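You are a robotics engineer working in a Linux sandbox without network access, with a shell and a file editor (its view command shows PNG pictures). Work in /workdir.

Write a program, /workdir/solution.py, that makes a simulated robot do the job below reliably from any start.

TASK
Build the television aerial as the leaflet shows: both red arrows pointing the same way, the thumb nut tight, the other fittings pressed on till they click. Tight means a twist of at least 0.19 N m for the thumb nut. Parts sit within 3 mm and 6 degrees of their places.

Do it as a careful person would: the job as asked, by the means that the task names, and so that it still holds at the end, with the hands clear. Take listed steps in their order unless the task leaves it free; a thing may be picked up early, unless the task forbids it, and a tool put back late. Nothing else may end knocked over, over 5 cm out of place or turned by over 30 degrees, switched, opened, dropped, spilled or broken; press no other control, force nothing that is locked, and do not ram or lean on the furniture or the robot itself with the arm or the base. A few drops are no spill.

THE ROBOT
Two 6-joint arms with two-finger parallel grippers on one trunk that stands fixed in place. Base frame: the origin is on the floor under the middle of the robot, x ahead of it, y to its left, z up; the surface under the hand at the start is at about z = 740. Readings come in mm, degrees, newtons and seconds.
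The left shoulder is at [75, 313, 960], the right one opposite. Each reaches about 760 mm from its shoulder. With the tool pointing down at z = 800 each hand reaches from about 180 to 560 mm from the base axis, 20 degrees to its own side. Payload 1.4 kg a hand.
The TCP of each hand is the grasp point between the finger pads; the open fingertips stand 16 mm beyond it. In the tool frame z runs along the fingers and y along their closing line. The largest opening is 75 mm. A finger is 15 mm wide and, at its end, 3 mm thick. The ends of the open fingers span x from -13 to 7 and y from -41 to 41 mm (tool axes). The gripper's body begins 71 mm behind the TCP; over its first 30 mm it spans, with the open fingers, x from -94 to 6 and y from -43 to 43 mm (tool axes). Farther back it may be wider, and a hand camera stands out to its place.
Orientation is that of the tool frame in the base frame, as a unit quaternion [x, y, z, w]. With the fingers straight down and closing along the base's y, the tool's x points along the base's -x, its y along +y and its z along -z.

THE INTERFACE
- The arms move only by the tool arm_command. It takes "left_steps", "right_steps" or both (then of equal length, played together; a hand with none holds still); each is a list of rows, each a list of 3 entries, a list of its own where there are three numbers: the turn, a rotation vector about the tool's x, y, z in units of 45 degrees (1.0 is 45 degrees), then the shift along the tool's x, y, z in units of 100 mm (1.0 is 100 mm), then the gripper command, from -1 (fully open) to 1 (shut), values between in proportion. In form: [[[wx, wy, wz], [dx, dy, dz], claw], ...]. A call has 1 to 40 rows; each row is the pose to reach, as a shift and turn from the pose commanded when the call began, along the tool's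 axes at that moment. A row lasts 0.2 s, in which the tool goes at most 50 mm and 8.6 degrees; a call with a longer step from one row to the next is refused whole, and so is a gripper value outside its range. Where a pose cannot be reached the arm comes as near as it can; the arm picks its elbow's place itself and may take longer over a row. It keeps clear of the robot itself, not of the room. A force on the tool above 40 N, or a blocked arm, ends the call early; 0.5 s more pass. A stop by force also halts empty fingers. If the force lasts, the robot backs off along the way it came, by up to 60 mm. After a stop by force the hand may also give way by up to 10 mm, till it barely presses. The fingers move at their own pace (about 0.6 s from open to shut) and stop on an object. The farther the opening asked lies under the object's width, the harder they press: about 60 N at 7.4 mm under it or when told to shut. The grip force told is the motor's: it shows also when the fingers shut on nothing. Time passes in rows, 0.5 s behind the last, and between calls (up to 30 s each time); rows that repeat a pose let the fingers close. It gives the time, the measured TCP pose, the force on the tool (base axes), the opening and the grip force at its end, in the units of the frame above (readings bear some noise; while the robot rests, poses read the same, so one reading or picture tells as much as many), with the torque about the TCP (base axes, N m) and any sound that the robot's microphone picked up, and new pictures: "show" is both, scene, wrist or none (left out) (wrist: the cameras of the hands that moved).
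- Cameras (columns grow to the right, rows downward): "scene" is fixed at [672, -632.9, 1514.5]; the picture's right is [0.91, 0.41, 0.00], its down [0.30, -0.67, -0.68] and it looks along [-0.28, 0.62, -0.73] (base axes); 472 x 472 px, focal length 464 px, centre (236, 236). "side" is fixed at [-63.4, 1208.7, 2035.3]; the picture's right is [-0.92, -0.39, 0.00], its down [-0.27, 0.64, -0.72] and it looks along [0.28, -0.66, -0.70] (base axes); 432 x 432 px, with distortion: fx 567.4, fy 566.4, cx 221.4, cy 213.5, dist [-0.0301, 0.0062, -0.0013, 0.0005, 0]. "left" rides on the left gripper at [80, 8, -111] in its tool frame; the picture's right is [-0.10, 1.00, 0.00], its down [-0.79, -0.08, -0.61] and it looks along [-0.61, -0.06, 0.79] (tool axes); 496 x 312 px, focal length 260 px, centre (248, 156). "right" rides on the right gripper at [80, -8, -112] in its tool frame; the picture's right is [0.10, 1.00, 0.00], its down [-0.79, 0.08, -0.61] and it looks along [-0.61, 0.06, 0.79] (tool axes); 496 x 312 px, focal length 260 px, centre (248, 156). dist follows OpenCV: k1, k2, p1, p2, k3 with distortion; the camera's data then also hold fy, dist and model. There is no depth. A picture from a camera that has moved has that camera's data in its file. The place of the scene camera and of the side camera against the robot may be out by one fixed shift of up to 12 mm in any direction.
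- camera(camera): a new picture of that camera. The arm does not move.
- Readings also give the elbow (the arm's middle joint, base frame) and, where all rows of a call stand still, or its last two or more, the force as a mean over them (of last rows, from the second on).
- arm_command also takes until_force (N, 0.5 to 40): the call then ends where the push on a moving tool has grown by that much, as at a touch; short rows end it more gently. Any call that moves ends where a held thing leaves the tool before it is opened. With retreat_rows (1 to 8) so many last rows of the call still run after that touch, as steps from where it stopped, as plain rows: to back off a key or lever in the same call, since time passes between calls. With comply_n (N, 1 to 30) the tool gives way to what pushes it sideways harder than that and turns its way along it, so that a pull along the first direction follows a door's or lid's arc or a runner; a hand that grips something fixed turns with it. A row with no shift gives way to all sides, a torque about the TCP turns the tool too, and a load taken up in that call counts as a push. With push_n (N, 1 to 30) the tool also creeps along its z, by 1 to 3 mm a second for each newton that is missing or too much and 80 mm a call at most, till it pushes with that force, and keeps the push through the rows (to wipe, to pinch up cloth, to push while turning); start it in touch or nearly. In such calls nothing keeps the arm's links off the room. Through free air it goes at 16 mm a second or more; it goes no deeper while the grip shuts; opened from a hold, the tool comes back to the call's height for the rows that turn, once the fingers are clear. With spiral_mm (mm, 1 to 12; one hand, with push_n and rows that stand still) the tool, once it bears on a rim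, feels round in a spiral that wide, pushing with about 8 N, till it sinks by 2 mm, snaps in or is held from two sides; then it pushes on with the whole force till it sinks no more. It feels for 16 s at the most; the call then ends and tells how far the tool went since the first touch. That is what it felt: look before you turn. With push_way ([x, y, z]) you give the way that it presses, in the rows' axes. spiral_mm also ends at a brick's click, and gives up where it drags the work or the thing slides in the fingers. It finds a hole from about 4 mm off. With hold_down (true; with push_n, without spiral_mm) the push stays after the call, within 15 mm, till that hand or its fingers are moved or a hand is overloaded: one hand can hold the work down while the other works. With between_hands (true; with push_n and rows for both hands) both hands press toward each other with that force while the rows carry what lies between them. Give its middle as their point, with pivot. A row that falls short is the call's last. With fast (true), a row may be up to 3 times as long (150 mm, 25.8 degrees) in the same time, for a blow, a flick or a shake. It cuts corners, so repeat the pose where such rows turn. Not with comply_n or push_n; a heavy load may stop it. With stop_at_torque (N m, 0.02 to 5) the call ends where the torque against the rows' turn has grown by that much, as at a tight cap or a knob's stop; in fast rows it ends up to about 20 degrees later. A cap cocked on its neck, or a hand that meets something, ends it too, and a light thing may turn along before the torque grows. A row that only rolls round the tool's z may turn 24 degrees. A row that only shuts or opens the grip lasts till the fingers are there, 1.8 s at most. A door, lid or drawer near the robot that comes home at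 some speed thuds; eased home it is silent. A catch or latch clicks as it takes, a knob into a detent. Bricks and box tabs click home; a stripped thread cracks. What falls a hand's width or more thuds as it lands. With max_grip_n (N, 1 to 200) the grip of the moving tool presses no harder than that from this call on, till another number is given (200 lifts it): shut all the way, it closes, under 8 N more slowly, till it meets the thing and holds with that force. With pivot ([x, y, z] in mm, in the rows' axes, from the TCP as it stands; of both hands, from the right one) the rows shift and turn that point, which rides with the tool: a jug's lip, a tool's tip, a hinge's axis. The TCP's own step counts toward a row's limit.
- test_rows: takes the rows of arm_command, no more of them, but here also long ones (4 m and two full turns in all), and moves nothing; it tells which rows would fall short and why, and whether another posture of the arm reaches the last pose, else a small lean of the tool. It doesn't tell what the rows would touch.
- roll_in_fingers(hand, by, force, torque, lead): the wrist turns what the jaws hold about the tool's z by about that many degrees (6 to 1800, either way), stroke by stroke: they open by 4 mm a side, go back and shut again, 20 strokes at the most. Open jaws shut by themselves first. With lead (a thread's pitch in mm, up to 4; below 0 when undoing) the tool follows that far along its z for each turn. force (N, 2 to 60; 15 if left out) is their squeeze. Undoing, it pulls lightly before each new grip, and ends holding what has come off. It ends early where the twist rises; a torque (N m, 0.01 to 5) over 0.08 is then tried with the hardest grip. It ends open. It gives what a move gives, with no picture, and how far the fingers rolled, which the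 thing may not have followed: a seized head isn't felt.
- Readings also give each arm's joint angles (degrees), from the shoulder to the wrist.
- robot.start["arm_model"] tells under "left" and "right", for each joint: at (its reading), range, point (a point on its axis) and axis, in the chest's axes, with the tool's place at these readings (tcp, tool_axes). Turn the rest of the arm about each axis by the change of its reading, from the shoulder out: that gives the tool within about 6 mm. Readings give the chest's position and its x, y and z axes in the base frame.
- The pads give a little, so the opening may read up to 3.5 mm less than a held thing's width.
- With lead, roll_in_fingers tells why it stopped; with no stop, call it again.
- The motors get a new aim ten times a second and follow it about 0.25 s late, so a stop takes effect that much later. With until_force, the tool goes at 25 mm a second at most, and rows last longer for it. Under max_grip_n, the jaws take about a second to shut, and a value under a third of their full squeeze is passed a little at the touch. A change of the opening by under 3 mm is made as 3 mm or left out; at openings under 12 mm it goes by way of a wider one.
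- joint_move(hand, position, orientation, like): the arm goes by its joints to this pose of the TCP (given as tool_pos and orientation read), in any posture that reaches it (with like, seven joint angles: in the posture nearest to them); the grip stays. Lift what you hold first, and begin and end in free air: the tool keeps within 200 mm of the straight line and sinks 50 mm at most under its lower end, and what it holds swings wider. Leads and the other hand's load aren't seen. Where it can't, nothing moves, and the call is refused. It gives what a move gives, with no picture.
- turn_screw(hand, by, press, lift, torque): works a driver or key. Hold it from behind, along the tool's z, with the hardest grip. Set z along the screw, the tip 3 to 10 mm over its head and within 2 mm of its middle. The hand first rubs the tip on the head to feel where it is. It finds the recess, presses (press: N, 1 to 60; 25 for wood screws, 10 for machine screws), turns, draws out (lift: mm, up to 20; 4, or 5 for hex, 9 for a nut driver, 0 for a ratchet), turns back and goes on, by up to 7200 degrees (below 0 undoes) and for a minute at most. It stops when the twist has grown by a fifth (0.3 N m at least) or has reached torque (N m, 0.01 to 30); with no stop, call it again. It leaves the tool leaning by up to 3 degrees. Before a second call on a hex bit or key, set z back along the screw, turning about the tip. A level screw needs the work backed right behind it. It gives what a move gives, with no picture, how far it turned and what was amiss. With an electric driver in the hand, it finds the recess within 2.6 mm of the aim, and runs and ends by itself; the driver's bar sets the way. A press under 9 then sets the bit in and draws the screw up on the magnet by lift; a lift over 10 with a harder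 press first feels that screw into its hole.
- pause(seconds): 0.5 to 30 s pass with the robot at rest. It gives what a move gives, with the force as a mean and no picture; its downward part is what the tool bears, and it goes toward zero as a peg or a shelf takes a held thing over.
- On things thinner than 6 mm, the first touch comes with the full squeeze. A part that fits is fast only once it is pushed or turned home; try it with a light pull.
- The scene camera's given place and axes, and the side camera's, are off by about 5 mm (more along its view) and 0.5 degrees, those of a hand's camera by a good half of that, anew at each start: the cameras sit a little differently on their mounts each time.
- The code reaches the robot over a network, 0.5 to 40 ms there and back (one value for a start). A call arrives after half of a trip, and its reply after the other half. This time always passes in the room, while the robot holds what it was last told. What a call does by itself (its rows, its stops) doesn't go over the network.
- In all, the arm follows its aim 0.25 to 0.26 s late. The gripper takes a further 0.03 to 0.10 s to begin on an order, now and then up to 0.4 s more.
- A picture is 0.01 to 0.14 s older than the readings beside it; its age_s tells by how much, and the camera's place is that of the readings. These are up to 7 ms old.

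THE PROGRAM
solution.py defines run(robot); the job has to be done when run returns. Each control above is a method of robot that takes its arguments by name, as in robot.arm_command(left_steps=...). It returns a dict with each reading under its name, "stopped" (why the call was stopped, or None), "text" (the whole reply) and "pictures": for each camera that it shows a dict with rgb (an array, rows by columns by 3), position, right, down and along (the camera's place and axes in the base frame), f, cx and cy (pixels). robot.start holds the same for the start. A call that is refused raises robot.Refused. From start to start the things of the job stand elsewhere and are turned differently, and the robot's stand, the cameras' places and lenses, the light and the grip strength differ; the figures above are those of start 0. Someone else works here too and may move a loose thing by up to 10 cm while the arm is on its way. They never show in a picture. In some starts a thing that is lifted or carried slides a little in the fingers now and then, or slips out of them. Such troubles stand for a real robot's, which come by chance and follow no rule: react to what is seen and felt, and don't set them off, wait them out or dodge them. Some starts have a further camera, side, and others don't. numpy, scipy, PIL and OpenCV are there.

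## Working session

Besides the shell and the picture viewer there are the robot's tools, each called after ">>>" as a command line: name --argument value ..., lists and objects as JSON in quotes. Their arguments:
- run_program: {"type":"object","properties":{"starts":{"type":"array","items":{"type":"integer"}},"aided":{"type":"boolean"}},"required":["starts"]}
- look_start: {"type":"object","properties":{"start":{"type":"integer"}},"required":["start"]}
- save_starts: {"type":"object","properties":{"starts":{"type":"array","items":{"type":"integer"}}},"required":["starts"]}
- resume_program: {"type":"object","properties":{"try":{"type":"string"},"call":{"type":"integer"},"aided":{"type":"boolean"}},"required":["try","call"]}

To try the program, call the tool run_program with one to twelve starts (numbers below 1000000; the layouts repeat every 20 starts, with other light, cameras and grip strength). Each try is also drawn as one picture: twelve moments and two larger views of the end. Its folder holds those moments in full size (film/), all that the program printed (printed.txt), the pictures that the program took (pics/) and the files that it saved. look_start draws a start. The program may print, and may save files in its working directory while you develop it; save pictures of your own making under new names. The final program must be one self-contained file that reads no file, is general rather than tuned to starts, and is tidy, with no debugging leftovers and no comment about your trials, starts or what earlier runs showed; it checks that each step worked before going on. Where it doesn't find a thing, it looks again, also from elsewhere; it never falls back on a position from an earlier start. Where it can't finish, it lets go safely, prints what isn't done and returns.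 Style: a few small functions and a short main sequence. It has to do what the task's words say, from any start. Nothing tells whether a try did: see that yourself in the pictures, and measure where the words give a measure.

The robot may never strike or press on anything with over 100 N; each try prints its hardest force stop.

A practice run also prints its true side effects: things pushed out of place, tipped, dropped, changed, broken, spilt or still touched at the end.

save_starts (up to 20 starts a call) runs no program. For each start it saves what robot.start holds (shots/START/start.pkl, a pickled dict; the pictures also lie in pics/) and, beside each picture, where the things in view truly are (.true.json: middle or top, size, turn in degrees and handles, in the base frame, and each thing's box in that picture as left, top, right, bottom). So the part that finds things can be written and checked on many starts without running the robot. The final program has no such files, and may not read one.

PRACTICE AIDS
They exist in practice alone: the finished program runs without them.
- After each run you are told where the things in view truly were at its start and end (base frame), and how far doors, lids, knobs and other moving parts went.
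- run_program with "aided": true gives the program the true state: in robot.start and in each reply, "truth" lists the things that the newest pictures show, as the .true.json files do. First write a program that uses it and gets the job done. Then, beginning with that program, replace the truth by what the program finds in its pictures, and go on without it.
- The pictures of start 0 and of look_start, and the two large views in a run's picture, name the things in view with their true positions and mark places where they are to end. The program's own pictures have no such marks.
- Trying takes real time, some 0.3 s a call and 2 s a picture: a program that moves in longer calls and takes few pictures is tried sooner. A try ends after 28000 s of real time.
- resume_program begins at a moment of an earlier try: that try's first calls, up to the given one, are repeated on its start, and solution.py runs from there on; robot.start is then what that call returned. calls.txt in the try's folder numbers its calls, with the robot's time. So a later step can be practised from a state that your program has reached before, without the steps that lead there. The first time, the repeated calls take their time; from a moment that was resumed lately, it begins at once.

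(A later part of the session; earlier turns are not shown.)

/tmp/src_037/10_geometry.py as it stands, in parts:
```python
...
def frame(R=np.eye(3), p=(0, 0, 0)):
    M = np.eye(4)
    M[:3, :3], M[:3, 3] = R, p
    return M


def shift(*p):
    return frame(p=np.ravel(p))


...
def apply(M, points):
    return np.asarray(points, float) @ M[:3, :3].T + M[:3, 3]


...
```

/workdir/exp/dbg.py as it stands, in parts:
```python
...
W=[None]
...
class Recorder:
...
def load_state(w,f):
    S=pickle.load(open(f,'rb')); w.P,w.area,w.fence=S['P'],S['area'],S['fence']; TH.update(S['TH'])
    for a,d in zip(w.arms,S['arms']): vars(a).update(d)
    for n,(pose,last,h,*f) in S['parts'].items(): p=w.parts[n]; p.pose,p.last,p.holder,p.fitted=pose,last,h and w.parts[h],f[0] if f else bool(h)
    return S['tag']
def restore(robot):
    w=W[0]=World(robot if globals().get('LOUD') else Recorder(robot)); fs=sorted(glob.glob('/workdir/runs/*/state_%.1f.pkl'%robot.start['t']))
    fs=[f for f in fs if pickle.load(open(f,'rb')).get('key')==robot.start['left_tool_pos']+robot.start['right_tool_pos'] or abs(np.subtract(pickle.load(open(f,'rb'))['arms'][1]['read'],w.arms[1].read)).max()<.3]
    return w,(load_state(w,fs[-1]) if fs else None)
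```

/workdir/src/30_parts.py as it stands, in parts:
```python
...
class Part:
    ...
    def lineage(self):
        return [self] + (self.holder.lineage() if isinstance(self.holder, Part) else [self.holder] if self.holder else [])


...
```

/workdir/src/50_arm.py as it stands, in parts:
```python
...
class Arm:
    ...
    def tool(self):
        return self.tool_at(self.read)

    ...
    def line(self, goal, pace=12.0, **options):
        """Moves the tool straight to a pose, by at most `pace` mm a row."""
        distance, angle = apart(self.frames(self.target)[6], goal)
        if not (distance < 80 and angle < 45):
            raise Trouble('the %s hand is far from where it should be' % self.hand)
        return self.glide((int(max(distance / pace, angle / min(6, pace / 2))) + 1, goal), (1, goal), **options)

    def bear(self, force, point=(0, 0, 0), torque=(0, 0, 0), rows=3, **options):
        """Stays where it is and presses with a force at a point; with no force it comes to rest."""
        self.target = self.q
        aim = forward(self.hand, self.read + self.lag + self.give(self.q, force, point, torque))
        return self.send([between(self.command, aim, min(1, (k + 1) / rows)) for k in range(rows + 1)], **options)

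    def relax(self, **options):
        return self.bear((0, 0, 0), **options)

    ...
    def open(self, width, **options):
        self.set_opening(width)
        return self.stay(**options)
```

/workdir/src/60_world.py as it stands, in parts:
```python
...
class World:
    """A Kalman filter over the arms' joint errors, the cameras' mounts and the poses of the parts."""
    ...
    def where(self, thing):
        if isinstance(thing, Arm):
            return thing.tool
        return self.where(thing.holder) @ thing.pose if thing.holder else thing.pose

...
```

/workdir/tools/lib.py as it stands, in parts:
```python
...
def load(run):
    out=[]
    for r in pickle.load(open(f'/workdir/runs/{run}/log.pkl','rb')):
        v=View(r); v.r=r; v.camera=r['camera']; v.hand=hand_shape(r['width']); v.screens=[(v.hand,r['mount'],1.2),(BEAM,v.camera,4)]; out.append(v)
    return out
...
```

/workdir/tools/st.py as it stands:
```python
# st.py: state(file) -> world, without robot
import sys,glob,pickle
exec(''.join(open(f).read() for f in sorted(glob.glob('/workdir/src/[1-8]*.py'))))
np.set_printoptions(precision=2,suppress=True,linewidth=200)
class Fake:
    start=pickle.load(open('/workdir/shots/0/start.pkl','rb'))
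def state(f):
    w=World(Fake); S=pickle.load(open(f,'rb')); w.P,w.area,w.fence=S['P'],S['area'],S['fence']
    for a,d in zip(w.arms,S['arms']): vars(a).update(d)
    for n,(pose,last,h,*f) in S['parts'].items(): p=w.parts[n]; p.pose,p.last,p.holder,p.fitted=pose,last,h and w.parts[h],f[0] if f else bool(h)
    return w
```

```bash
cd /workdir; cat tools/calls.py tools/clicks.py; grep SAVED runs/039_start31/log.txt; cat runs/039_start31/printed.txt | tail -20
```

```text
# calls.py START t0 t1 : the calls in a time window with commanded and read joints
exec(open('/workdir/tools/st.py').read())
run=sorted(glob.glob('/workdir/runs/*_start%s/tape.pkl'%sys.argv[1]))[-1][:-9]; tape=pickle.load(open(run+'/tape.pkl','rb'))
W=[(float(a),float(b)) for a,b in zip(sys.argv[2::2],sys.argv[3::2])]
def pose(r,h):
    x=np.array(r[h+'_orientation'],float); return shift(r[h+'_tool_pos'])@turn(unit(x[:3]),2*np.degrees(np.arctan2(norm(x[:3]),x[3])))
np.set_printoptions(precision=1)
for i,(n,k,r) in enumerate(tape):
    if n=='arm_command' and any(a<=r['t']<=b for a,b in W):
        h='left' if 'left_steps' in k else 'right'; rows=k[h+'_steps']
        print(i,r['t'],h[0],len(rows),inverse(h,pose(r,h)),np.array(r[h+'_tool_pos']).round(),np.array(r[h+'_ft_force']),r[h+'_width'],r['stopped'] or '',*[l[:230] for l in r['text'].split('\n') if not l.startswith(('t:','left_','right_','chest','truth','pic')) and len(l)>3 and ('reach' in l or 'heard' in l or 'short' in l)])
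import sys,glob,re,collections
R=collections.defaultdict(list)
for d in sorted(sum((glob.glob('/workdir/runs/%s*/log.txt'%p) for p in sys.argv[1:]),[])):
    cur=None
    for l in open(d):
        w=l.split()
        if len(w)>2 and w[1]=='plan': cur=w[2] if w[2] in 'mast knob dipole reflector lid white'.split() else 'rod'
        if 'snap' in l: R[cur].append(round(float(re.findall(r'\[([^\]]*)\]',l)[-1].split()[2])))
        if 'pressed False' in l and cur!='rod' and 0: R[cur].append(-1)
for k,v in R.items(): print(k,sorted(v))
  29.8 SAVED survey call 15
 108.4 SAVED mast call 37
 171.1 SAVED foot call 60
 234.2 SAVED knob call 98
 282.9 SAVED boom call 119
 327.8 SAVED washer call 141
 633.1 SAVED nut call 307
 677.7 SAVED dipole call 332
 716.0 SAVED reflector call 353
 793.6 SAVED lid call 398
 838.7 SAVED red call 419
 891.9 SAVED orange call 444
 952.6 SAVED yellow call 475
1005.5 SAVED green call 500
1069.9 SAVED blue call 536
1119.9 SAVED purple call 560
1230.2 SAVED white call 612
Trying again: the knob isn't home
Trying again: the lid isn't home
rss 262 MB cpu 145 s wall 918 s
```

```bash
cd /workdir; cat > exp/x3.py <<'EOF'
LAST='lid'
TIP=np.array([1,0,15.8])
def after(w):
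    part=w.parts['lid']; arm=w.arms[1]
    R=frame(arm.tool[:3,:3])
    tip=TIP+X*5.75*np.clip(-R[2,0]*10,-1,1)
    def at(h): return shift(apply(w.where(part),(0,0,13+h)))@R@shift(-tip)
    arm.open(0)
    arm.line(at(10),6,show=True); see(w,arm,*part.lineage()[::-1])
    arm.line(at(4),3); say('over',arm.force,tru('lid'))
    arm.line(at(-2.5),1.5,free=False); say('down',arm.force,gap(at(0),arm.tool)*D,tru('lid'))
    arm.clicked=False
    for f in (5,8,11,14,17,20,24,28):
        arm.bear(-f*Z,tip); say('bear',f,arm.force,gap(at(0),arm.tool)*D,arm.clicked)
        if arm.clicked: break
    arm.relax(); arm.line(at(25),6,free=False,show=True); see(w,arm,*part.lineage()[::-1]); say('end',err(w,part),tru('lid'))
EOF
./mk dbg r1 x3; for s in 22 26 29 32 34 33 27 30; do echo "== $s"; ./seg $s "plan lid" "SAVED lid" 110 | grep -v "see #\|load #" | head -14; done
```

```text
== 22
 755.0 plan lid right final 47.8 [63.8 63.8] [8 32 117 23 2 8] [37 37 71 63 -6 -28] cpu0.0
 763.3 hold 47.0 [0.7 0.6 0.7] [1.37 -0 1.05 -0 -0.2 0 ]
 774.9 above [-0.09 -0.39 2.01 0.15 0.31 -0.16] [-0.03 0.46 -0.29 0.18 -0.02 -0.2 ]
 787.6 pressed False [-0.82 -0.89 0.13 -0.63 -1.19 0.1 ]
 787.6 entered [-0.82 -0.89 0.13 -0.63 -1.19 0.1 ] [0 -0.1 3.3]
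 790.5 confirm True #104 foot0.64 boom0.74 dipo0.53 lid0.80 [-0.11 0.13 0.25 -0.38 0.18 0.2 ]
 790.5 TROUBLE the lid isn't home lid(402 -50 897 y66 t1) T(403 -49 898 y65 t0 z891)
 790.5 plan lid right final 47.8 [63.8 63.8] [35 27 87 49 -11 -29] [35 27 87 49 -11 -29] cpu0.0
 797.8 hold 46.8 [3.1 1 0.1] [-0.4 -0 0.2 -0 -0.14 -0 ]
 805.8 ! right None ['heard: snap'] False [-0.1 -0.7 18.7] 46.8
 807.2 pressed True [0.31 0.21 -0.03 -1.57 2.2 0.02]
 810.0 confirm True #107 foot0.70 boom0.78 dipo0.51 lid0.84 [-0.11 0.06 -1.41 -0.29 0.27 -0.08]
 810.0 SITS lid(402 -50 896 y65 t1) T(403 -49 897 y65 t0 z890) [-0.11 0.06 -1.41 -0.29 0.27 -0.08]
== 26
 673.3 plan lid right final 47.8 [63.8 63.8] [13 28 122 23 -6 -42] [44 29 84 58 -5 -21] cpu0.0
 682.6 hold 46.9 [0.3 -0.3 0.6] [-0.53 0 -0.59 0 0.13 -0 ]
 697.2 above [1.23 -0.1 2.5 0.02 -0.11 -0.37] [-0.01 -0.1 0.71 -0.5 -0.01 -0.38]
 700.0 wiped [1.32 -0.51 2.87 -0.02 -0.36 -0.22] [1 0.8 3.4]
 710.7 pressed False [3 -1.11 3.44 -0.03 -0.61 -0.54]
 712.3 rim [2.39 -1.66 9.27] -> [2.41 -1.66 9.24] [0.3 0.5 -1.6]
 723.6 wiped [-0.37 -0.03 0.67 0.03 -0.26 -0.02] [-0.3 -0.3 1.7]
 727.3 ! right None ['heard: snap'] False [0.7 -0.5 10 ] 46.9
 728.6 pressed True [-0.98 -0.07 -0.31 -0.01 -0.1 -0.02]
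 728.6 entered [-0.98 -0.07 -0.31 -0.01 -0.1 -0.02] [-0.1 1.4 2 ]
 731.5 confirm True #92 foot0.68 boom0.77 dipo0.56 lid0.81 [-0.02 -0.08 -0.61 0.15 0.28 0.39]
 731.5 SITS lid(345 -25 896 y66 t1) T(346 -25 897 y-114 t0 z890) [-0.02 -0.08 -0.61 0.15 0.28 0.39]
== 29
 692.5 plan lid right final 47.8 [63.8 63.8] [-27 25 129 26 0 46] [40 12 107 60 -1 -10] cpu0.1
 703.1 hold 46.9 [0.2 -0.7 0.4] [-0.41 0 1.6 0 0.18 -0 ]
 717.0 above [-0.33 0.4 -0.15 0.22 0.09 0.08] [-0.07 0.03 -0.06 0.15 -0.21 0.01]
 719.8 wiped [0.07 1.01 0.91 -0.13 0.12 0.1 ] [1.2 2 5.5]
 731.4 pressed False [-0.15 1.01 0.56 -0.69 0 -0.15]
 732.9 rim [0.37 1.38 7.62] -> [0.59 1.47 10.24] [-1.4 -0.5 0.2]
 741.6 wiped [0.24 0.61 3.18 0.54 0.34 0.18] [1.4 1.5 6 ]
 752.1 pressed False [0.03 0.18 3.48 0.48 0.49 0.18]
 756.7 above [-0.52 -0.22 -0.05 0.03 0.06 0.03] [-0.07 -0.04 0.04 0.06 -0.02 -0.04]
 756.7 rim [-0.49 -0.23 7.41] -> [-0.29 -0.23 8.11] [0.2 -0.2 0.7]
 765.1 wiped [0.52 0.79 2.98 0.54 0.77 -0.01] [-0.6 -0.6 5 ]
 775.6 pressed False [0.52 0.48 3.4 0.73 0.93 0.14]
 777.0 rim [1.2 0.96 9.2 ] -> [1.2 0.96 9.2 ] [1.3 1.2 -0.6]
 788.8 wiped [0.43 -1.57 4.37 -0.27 0.41 -0.09] [1.9 0.5 6.3]
== 32
 785.4 plan lid right final 47.8 [63.8 63.8] [7 25 128 27 -0 -79] [37 28 85 67 -1 -31] cpu0.0
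 796.3 hold 46.9 [0 -0.2 1.3] [-0.73 -0 0.36 -0 -0.14 -0 ]
 808.6 above [-0.56 0.02 0.28 -0.26 -0.17 -0.11] [-0.01 0.41 -0.51 0.38 -0.13 -0.12]
 811.3 wiped [-0.35 -0.06 0.57 -0.01 0.2 -0.11] [0.4 0.7 5.1]
 815.1 ! right None ['heard: snap'] False [0.1 -0.5 10.7] 46.9
 816.4 pressed True [-0.73 0.47 -0.13 0.01 0.45 -0.18]
 816.4 entered [-0.73 0.47 -0.13 0.01 0.45 -0.18] [-0.3 -1.3 0.2]
 819.2 confirm True #101 foot0.69 boom0.72 dipo0.50 lid0.78 [-0.24 0.07 -1.37 -0.07 1.04 -0.49]
 819.2 SITS lid(352 -106 895 y68 t2) T(352 -105 897 y68 t0 z890) [-0.24 0.07 -1.37 -0.07 1.04 -0.49]
== 34
 700.6 plan lid right final 47.8 [63.8 63.8] [-4 28 123 19 -1 -3] [28 40 67 69 -9 -51] cpu0.1
 708.4 hold 46.9 [-0.2 -0.4 0.8] [0.33 0 -0.72 0 0.05 0 ]
 722.7 above [-0.18 0.45 -0.63 0.1 0.12 -0.37] [-0.03 -0.06 -0.04 0.01 -0.08 -0.39]
 725.4 wiped [-0.15 0.01 -0.79 -0.07 0.11 -0.33] [0.8 0 3.4]
 730.5 ! right None ['heard: snap'] False [-3.4 -0.4 10.4] 46.9
 731.8 pressed True [-0.16 0.09 -1.51 -0.14 0.02 -0.33]
 731.8 entered [-0.16 0.09 -1.51 -0.14 0.02 -0.33] [-0.9 1.4 1.5]
 734.6 confirm True #95 foot0.82 boom0.84 dipo0.62 lid0.96 [-0.04 0.1 -0.68 -0.1 0 -0.09]
 734.6 SITS lid(456 -103 895 y80 t2) T(455 -101 897 y80 t0 z890) [-0.04 0.1 -0.68 -0.1 0 -0.09]
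== 33
== 27
 758.4 plan lid right final 47.8 [63.8 63.8] [-22 33 112 26 -5 -32] [30 40 64 74 -10 -74] cpu0.1
 767.0 hold 46.9 [-1.1 0.1 0 ] [1.32 -0 0.55 -0 -0.15 -0 ]
 786.4 above [-0.67 -1.1 2.03 -0.4 -0.11 0.08] [0.12 0.29 -0.02 0.11 -0 0.2 ]
 789.1 wiped [0.64 -0.33 -0.86 -0.07 -0.14 0.11] [1.9 0.3 2.5]
 793.0 ! right None ['heard: snap'] False [-1.6 -0.1 10.1] 46.9
 794.3 pressed True [1.35 -0.1 -1.95 -0.41 -0.26 0.01]
 794.3 entered [1.35 -0.1 -1.95 -0.41 -0.26 0.01] [-0.9 -1.1 1.3]
 797.2 confirm True #108 foot0.71 boom0.73 dipo0.45 lid0.76 [0.04 0.06 -0.14 -0.57 0.32 0.19]
 797.2 SITS lid(457 -89 896 y104 t1) T(457 -92 897 y104 t0 z890) [0.04 0.06 -0.14 -0.57 0.32 0.19]
== 30
 663.8 plan lid right final 47.8 [63.8 63.8] [-30 39 111 46 -12 36] [40 42 68 72 19 -85] cpu0.1
 673.7 hold 47.0 [-1.4 -0.9 0.2] [-0.02 0 -0.98 0 0.15 0 ]
 694.2 above [-0.74 -0.2 -0.12 -0.14 -0.06 0.06] [-0.12 -0.11 0.14 -0.19 -0.05 -0.07]
 697.0 wiped [-0.8 0.06 -2.46 0.03 0.02 0.36] [-0.1 0.2 0.6]
 699.5 ! right None ['heard: snap'] False [0 0.8 7.6] 47.0
 700.8 pressed True [-1.72 0.38 -3.49 0.15 0.59 0.33]
 700.8 entered [-1.72 0.38 -3.49 0.15 0.59 0.33] [-0.4 -2.3 -0.2]
 703.7 confirm True #102 foot0.57 boom0.65 dipo0.54 lid0.84 [0.3 -0.09 -0.14 -0.19 0.01 0.13]
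 703.7 SITS lid(451 -88 896 y126 t1) T(452 -86 897 y127 t0 z890) [0.3 -0.09 -0.14 -0.19 0.01 0.13]
```

>>> resume_program --try "039_start31" --call 398 --aided true

```text
start 31: the program ran to its end; ended at 833 s after 22 calls; force stops 0; side effects: ae reflector is still touched; picture: runs/042_start31/film.png
truly, at the start (base frame, mm): aerial foot middle [476.0, 138.0, 759.0], turned -88.0 degrees; aerial boom middle [339.0, 58.0, 749.0], turned -86.0 degrees; thick washer middle [378.0, -241.0, 750.0], turned 108.0 degrees; aerial mast middle [380.0, -198.0, 815.0], turned -90.0 degrees; gain knob middle [358.0, -370.0, 756.0], turned -152.0 degrees; thumb nut middle [339.0, -324.0, 755.0], turned -76.0 degrees; reflector grid middle [555.0, -278.0, 797.0], turned 0.0 degrees; loop dipole middle [475.0, -278.0, 760.0], turned 0.0 degrees; dipole lid middle [390.0, -318.0, 754.0], turned 0.0 degrees; director rod middle [388.0, 382.0, 760.0], turned 6.0 degrees; director rod middle [514.0, 395.0, 760.0], turned 6.0 degrees; director rod middle [346.0, 377.0, 760.0], turned 6.0 degrees; director rod middle [472.0, 390.0, 760.0], turned 6.0 degrees; director rod middle [305.0, 373.0, 760.0], turned 6.0 degrees; director rod middle [430.0, 386.0, 760.0], turned 6.0 degrees; director rod middle [651.0, 437.0, 747.0], turned -45.0 degrees
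truly, at the end (base frame, mm): aerial foot middle [446.0, -41.0, 760.0], turned 87.0 degrees; aerial boom middle [447.0, -38.0, 868.0], turned 87.0 degrees; thick washer middle [446.0, -41.0, 873.0], turned -17.0 degrees; aerial mast middle [446.0, -41.0, 815.0], turned 87.0 degrees; gain knob middle [458.0, -103.0, 777.0], turned 162.0 degrees; thumb nut middle [446.0, -42.0, 883.0], turned -14.0 degrees; reflector grid middle [438.0, -220.0, 918.0], turned 87.0 degrees; loop dipole middle [440.0, -169.0, 882.0], turned -94.0 degrees; dipole lid middle [440.0, -169.0, 897.0], turned 86.0 degrees; director rod middle [388.0, 382.0, 760.0], turned 6.0 degrees; director rod middle [514.0, 395.0, 760.0], turned 6.0 degrees; director rod middle [346.0, 377.0, 760.0], turned 6.0 degrees; director rod middle [472.0, 390.0, 760.0], turned 6.0 degrees; director rod middle [305.0, 373.0, 760.0], turned 6.0 degrees; director rod middle [430.0, 386.0, 760.0], turned 6.0 degrees; director rod middle [651.0, 437.0, 747.0], turned -45.0 degrees
Trouble('the right arm was stopped on its way')
rss 96 MB cpu 2 s wall 155 s
```

```bash
cd /workdir; ./lg 31 60 200
```

```text
== /workdir/runs/042_start31
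 833.4 Traceback (most recent call last):
<run_path>.Trouble: the right arm was stopped on its way
```

```bash
cd /workdir; ls runs/039_start31/ runs/042_start31; sed -n '396,401p' runs/039_start31/calls.txt | cut -c1-150; head -5 runs/042_start31/calls.txt | cut -c1-200; python - <<'EOF'
import pickle
t=pickle.load(open('/workdir/runs/042_start31/tape.pkl','rb')); print(t[0][2]['t'],t[0][2]['right_tool_pos'])
t=pickle.load(open('/workdir/runs/039_start31/tape.pkl','rb'))
for k in range(396,401): print(k,t[k][0],t[k][2].get('t'),t[k][2].get('right_tool_pos'))
EOF
```

```text
runs/039_start31/:
calls.txt
film
film.png
log.pkl
log.txt
pics
printed.txt
solution.py
state_1005.5.pkl
state_1069.9.pkl
state_108.4.pkl
state_1119.9.pkl
state_1230.2.pkl
state_171.1.pkl
state_234.2.pkl
state_282.9.pkl
state_29.8.pkl
state_327.8.pkl
state_633.1.pkl
state_677.7.pkl
state_716.0.pkl
state_793.6.pkl
state_838.7.pkl
state_891.9.pkl
state_952.6.pkl
tape.pkl

runs/042_start31:
calls.txt
film
film.png
log.pkl
log.txt
pics
printed.txt
solution.py
tape.pkl
396 790.8 s arm_command
397 791.7 s arm_command
398 793.6 s arm_command
399 799.4 s arm_command
400 801.8 s arm_command
401 807.3 s arm_command
1 0.5 s camera
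2 2.4 s arm_command
3 4.7 s arm_command
4 6.7 s arm_command
5 8.9 s arm_command
794.3 [459.5, -80.8, 953.6]
396 arm_command 790.8 [442.1, -92.3, 910.1]
397 arm_command 791.7 [442.5, -91.6, 910.7]
398 arm_command 793.6 [462.5, -80.1, 953.4]
399 arm_command 799.4 [280.6, -431.8, 1003.8]
400 arm_command 801.8 [280.5, -431.8, 1003.8]
```

```bash
cd /workdir; python - <<'EOF'
p='/workdir/exp/dbg.py'; s=open(p).read()
i=s.index('def restore(robot):')
s=s[:i]+'''def restore(robot):
    w=W[0]=World(robot if globals().get('LOUD') else Recorder(robot)); t=robot.start['t']
    if t<5: return w,None
    fs=[(abs(float(f.split('state_')[1][:-4])-t),f) for f in glob.glob('/workdir/runs/*/state_*.pkl')]
    fs=[(d+sum(abs(np.subtract(a['read'],b.read)).max() for a,b in zip(pickle.load(open(f,'rb'))['arms'],w.arms)),f) for d,f in fs if d<6]
    d,f=min(fs,key=lambda x:(round(x[0],1),[-ord(c) for c in x[1]])); print('restored',f,round(d,2))
    assert d<8
    reads=[a.read for a in w.arms]; tag=load_state(w,f)
    for a,q in zip(w.arms,reads): a.read=q
    return w,tag
'''
open(p,'w').write(s)
EOF
./mk dbg r1 x3; grep -n "def find\b\|def find(\|^def " src/75_find.py src/77_search.py
```

```text
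src/75_find.py:9:def grid(low, high):
src/75_find.py:13:def overhead(views, images, points):
src/75_find.py:24:def footprint(half, yaw):
src/75_find.py:34:def yaws_of(part, rest, fine):
src/75_find.py:42:def patches(world, part, views, area, rests):
src/75_find.py:71:def seeing(views, part, pose):
src/75_find.py:79:def laid(world, part, view, C, rest):
src/75_find.py:88:def guesses(world, part, view, place, poses):
src/75_find.py:105:def doubt(part, pose, level, height, tilt, yaw):
src/75_find.py:110:def hue_match(world, part, views):
src/75_find.py:138:def leaning(part, pose):
src/75_find.py:149:def flat(part, pose):
src/75_find.py:154:def twins(part, pose):
src/75_find.py:160:def find(world, part, views, area, rests=None, level=4, first=(), least=FOUND):
src/77_search.py:9:def extent(world, parts, margin=0):
src/77_search.py:14:def overview(world):
src/77_search.py:28:def find_boards(world, views):
src/77_search.py:39:def mark_out(world):
src/77_search.py:49:def survey(world):
src/77_search.py:72:def examine(world, part):
src/77_search.py:95:def locate(world, part):
```

>>> resume_program --try "039_start31" --call 398 --aided true

```text
start 31: the program ran to its end; ended at 822 s after 16 calls; force stops 0; side effects: none; picture: runs/043_start31/film.png
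truly, at the start (base frame, mm): aerial foot middle [476.0, 138.0, 759.0], turned -88.0 degrees; aerial boom middle [339.0, 58.0, 749.0], turned -86.0 degrees; thick washer middle [378.0, -241.0, 750.0], turned 108.0 degrees; aerial mast middle [380.0, -198.0, 815.0], turned -90.0 degrees; gain knob middle [358.0, -370.0, 756.0], turned -152.0 degrees; thumb nut middle [339.0, -324.0, 755.0], turned -76.0 degrees; reflector grid middle [555.0, -278.0, 797.0], turned 0.0 degrees; loop dipole middle [475.0, -278.0, 760.0], turned 0.0 degrees; dipole lid middle [390.0, -318.0, 754.0], turned 0.0 degrees; director rod middle [388.0, 382.0, 760.0], turned 6.0 degrees; director rod middle [514.0, 395.0, 760.0], turned 6.0 degrees; director rod middle [346.0, 377.0, 760.0], turned 6.0 degrees; director rod middle [472.0, 390.0, 760.0], turned 6.0 degrees; director rod middle [305.0, 373.0, 760.0], turned 6.0 degrees; director rod middle [430.0, 386.0, 760.0], turned 6.0 degrees; director rod middle [651.0, 437.0, 747.0], turned -45.0 degrees
truly, at the end (base frame, mm): aerial foot middle [464.0, 24.0, 759.0], turned 79.0 degrees; aerial boom middle [465.0, 27.0, 868.0], turned 80.0 degrees; aerial mast middle [464.0, 24.0, 815.0], turned 80.0 degrees; gain knob middle [467.0, -40.0, 776.0], turned 154.0 degrees; reflector grid middle [432.0, -151.0, 919.0], turned 79.0 degrees; loop dipole middle [441.0, -102.0, 882.0], turned -101.0 degrees; dipole lid middle [441.0, -102.0, 897.0], turned 79.0 degrees; director rod middle [388.0, 382.0, 760.0], turned 6.0 degrees; director rod middle [514.0, 395.0, 760.0], turned 6.0 degrees; director rod middle [346.0, 377.0, 760.0], turned 6.0 degrees; director rod middle [472.0, 390.0, 760.0], turned 6.0 degrees; director rod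 middle [305.0, 373.0, 760.0], turned 6.0 degrees; director rod middle [430.0, 386.0, 760.0], turned 6.0 degrees; director rod middle [651.0, 437.0, 747.0], turned -45.0 degrees; rod board middle [430.0, 386.0, 746.0], turned -84.0 degrees; fittings board middle [435.0, -278.0, 751.0], turned -90.0 degrees
restored /workdir/runs/039_start31/state_793.6.pkl 1.9
rss 73 MB cpu 1 s wall 12 s
```

```bash
cd /workdir; ./lg 31 60 200
```

```text
== /workdir/runs/043_start31
 797.6 see #0 foot0.66 dipo0.44 lid0.87
 799.1 over [1. 0.9 2.3] T(441 -101 898 y78 t0 z891)
 800.9 down [2.8 1.7 5.7] [-0.28 -0.98 -4.12 0.64 0.09 -0.09] T(441 -101 898 y79 t0 z891)
 802.2 bear 5 [-1.5 -0.5 3.6] [-0.57 -0.09 -3.39 0.48 0.11 -0.33] False
 803.5 bear 8 [-1.1 -0.6 6.6] [-1.16 0.36 -2.89 0.39 0.04 -0.4 ] False
 804.8 ! right None ['heard: snap'] False [-1.2 -0.9 9. ] 0.0
 804.8 bear 11 [-1.2 -0.9 9. ] [-0.55 0.22 -1.18 0.47 0.1 -0.65] True
 807.7 see #1 foot0.64 dipo0.39 lid0.88
 807.7 end [-0.25 -0.01 -1.04 -0.4 1.64 -0.25] T(441 -102 897 y79 t0 z890)
```

```bash
cd /workdir; cat src/86_nut.py; grep -n "\.force\b" src/*.py | grep -v "arm\.force\|self\.force"; cat tools/ed.py
```

```text
# ---------------------------------------------------------------- the thumb nut

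PITCH = 1.0
TWIST = .26
PROOF = .2
STEP = 8


def stroke(world, arm, nut, ways):
    """The widest turn, clockwise from above, that a hand has room for on the nut.
    Gives its merit, the way to hold the nut, and the turns of the nut along it."""
    seat, boxes, yaws = world.where(nut.base) @ nut.seat, world.obstacles(arm, [nut]), np.arange(360, -360, -STEP)
    turned, best = seat @ np.array([turn(Z, yaw) for yaw in yaws]), (0, None, None)
    for grip, width, _ in ways:
        Q, over = arm.solve(turned @ grip), arm.solve(shift(nut.depth * Z) @ turned @ grip @ shift(-BACK_OFF * Z))
        good = (arm.leeway(Q) > 6) & (arm.leeway(over) > 4) & (np.abs(np.diff(Q, axis=0, prepend=Q[:1])).max(1) < 30)
        good[good] = [world.room(arm, q, hand_bodies(width, 12)[REST_OF_HAND], boxes) > 6 for q in Q[good]]
        run = 0
        for k, ok in enumerate(good):
            run = (run + 1) * ok
            merit = (run - 1) * (1 - abs(grip[0, 2]) * .8)
            if merit > best[0]:
                best = (merit, (grip, width), yaws[k + 1 - run:k + 1])
    return best


def twist(world, arm, grip, yaws, level, **options):
    """Turns the hand round the mast's screw, with the nut's grip at a height."""
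    nut = world.parts['nut']
    axis = world.where(nut.base) @ nut.seat @ shift(level * Z)
    arm.follow(arm.solve(np.array([axis @ turn(Z, yaw) @ grip for yaw in [*yaws, yaws[-1]]])), **options)


def turning(start, end):
    return np.linspace(start, end, int(abs(end - start) / (STEP + .1)) + 2)[1:]


def start_nut(world, nut, leg):
    """Sets the held nut on the screw and turns it till the thread has taken it."""
    arm = leg.arm
    yaws = stroke(world, arm, nut, [(leg.grip, leg.width, 0)])[2]
    if yaws is None:
        yaws = yaw_of(inv(world.where(nut.base)) @ leg.target) + np.array([STEP, 0, -STEP])
    yaws = yaws[max(0, len(yaws) // 2 - 5):][:11]
    arrive(world, nut, nut.seat @ turn(Z, yaws[0]))
    for k in range(6):
        rim = nut.seat @ shift(apply(turn(Z, 90 * k), 1.5 * X) * (k > 1) + nut.depth * Z) @ turn(Z, yaws[0])
        if k:
            hover(world, nut, rim @ shift(3 * Z))
        carry_to(world, nut, rim @ shift(-6 * Z), 1.2, free=False)
        twist(world, arm, inv(nut.pose), yaws, nut.depth - 6, free=False)
        arm.relax()
        world.jostle(.2, .2)
        if holds_fast(nut):
            break
        twist(world, arm, inv(nut.pose), yaws[::-1], nut.depth + 6)
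    else:
        raise Trouble("the thread doesn't take the nut")
    let_go(world, arm, leg.openings[1], nut.seat @ shift(0, 0, nut.depth - 1.2), spread(.4, .4, 1, .7, .7, 1), nut.base)
    if not confirm(world, nut):
        raise Astray(nut)


def turn_nut(world, arm, grip, yaws):
    """Makes one stroke with the nut, in ever smaller steps as it comes down and bears.
    Tells whether it is tight, and where the hand stands."""
    nut = world.parts['nut']
    level, yaw, felt, proof = height(world, nut), yaws[0], 0, 0
    while yaw > yaws[-1] and proof < PROOF:
        last, yaw = yaw, max(yaws[-1], yaw - (4 if felt > TWIST / 2 else max(14, (level - 1) * 360 / PITCH)))
        level -= (last - yaw) / 360 * PITCH
        twist(world, arm, grip, turning(last, yaw), level - 1.5, free=False)
        felt = arm.torque[2]
        proof += max(0, felt - TWIST)
    arm.relax()
    nut.pose = nut.seat @ shift(0, 0, max(0, level))
    world.loosen(nut, spread(.1, .1, .2, 0, 0, 0))
    world.jostle(.3, 4 if felt > TWIST else .2)
    return proof >= PROOF, yaw


def tighten(world, nut):
    """Runs the nut down stroke by stroke till it is tight."""
    (merit, way, yaws), arm = max(((stroke(world, arm, nut, nut.ways[:5]), arm) for arm in world.arms), key=lambda s: s[0][0])
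    if merit < 2:
        raise Trouble('no hand has room to turn the nut')
    grip, opening = way[0], way[1] + 12
    grasp(world, arm, nut, turn(Z, yaws[0] - yaw_of(nut.pose)) @ grip, way[1], opening)
    for _ in range(int(2 * nut.depth / PITCH * 360 / np.ptp(yaws))):
        tight, yaw = turn_nut(world, arm, grip, yaws)
        arm.open(opening)
        if tight:
            arm.line(arm.tool @ shift(-BACK_OFF * Z), 8, free=False, show=True)
            if not confirm(world, nut) or height(world, nut) > 2:
                raise Trouble("the nut has stuck before it was down")
            return
        twist(world, arm, grip, turning(yaw, yaws[0]), height(world, nut), show=True)
        see(world, arm, *nut.lineage()[::-1])
        arm.line(world.where(nut.base) @ nut.seat @ shift(0, 0, height(world, nut)) @ turn(Z, yaws[0]) @ grip, 3)
        arm.open(0)
    raise Trouble("the nut doesn't get tight")
src/30_parts.py:203:        kit[name].base, kit[name].seat, kit[name].depth, kit[name].force = kit[base], shift(seat), depth, force
src/80_plan.py:114:            prices[1, k] = strain(arm, G[1], part.force > 0)
src/82_hands.py:203:    for force in (8, 11, 13, 15, 17, 19, 22, 26) if part.force else (3, 5):
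src/82_hands.py:204:        if arm.clicked or force > max(part.force, 5) or height(world, part) < -6 or not arm.bear(-force * Z, part.pose[:3, 3]):
src/82_hands.py:234:    home = seated and part.force and (press_home(world, part) or holds_fast(part))
src/82_hands.py:238:        home = arm.clicked or not part.force
src/84_foot.py:36:            leave, take = strain(arm, seats, part.force > 0), LEG + 20
import glob as _G
def _file(f,a):
    fs=[f] if f.endswith('.py') else _G.glob('/workdir/src/%s*.py'%f)+sorted(_G.glob('/workdir/src/*.py'))
    for g in fs:
        if a in open(g).read(): return g
    print('NOT FOUND',f,repr(a[:70]))
def sub(f,a,b,n=1):
    f=_file(f,a)
    if f: s=open(f).read(); open(f,'w').write(s.replace(a,b,n))
def cut(f,a,b,new):
    f=_file(f,a)
    if f:
        s=open(f).read(); i=s.index(a); j=s.find(b,i+1) if b else len(s)
        if j<0: print('END NOT FOUND',f,b)
        else: open(f,'w').write(s[:i]+new+s[j:])
```

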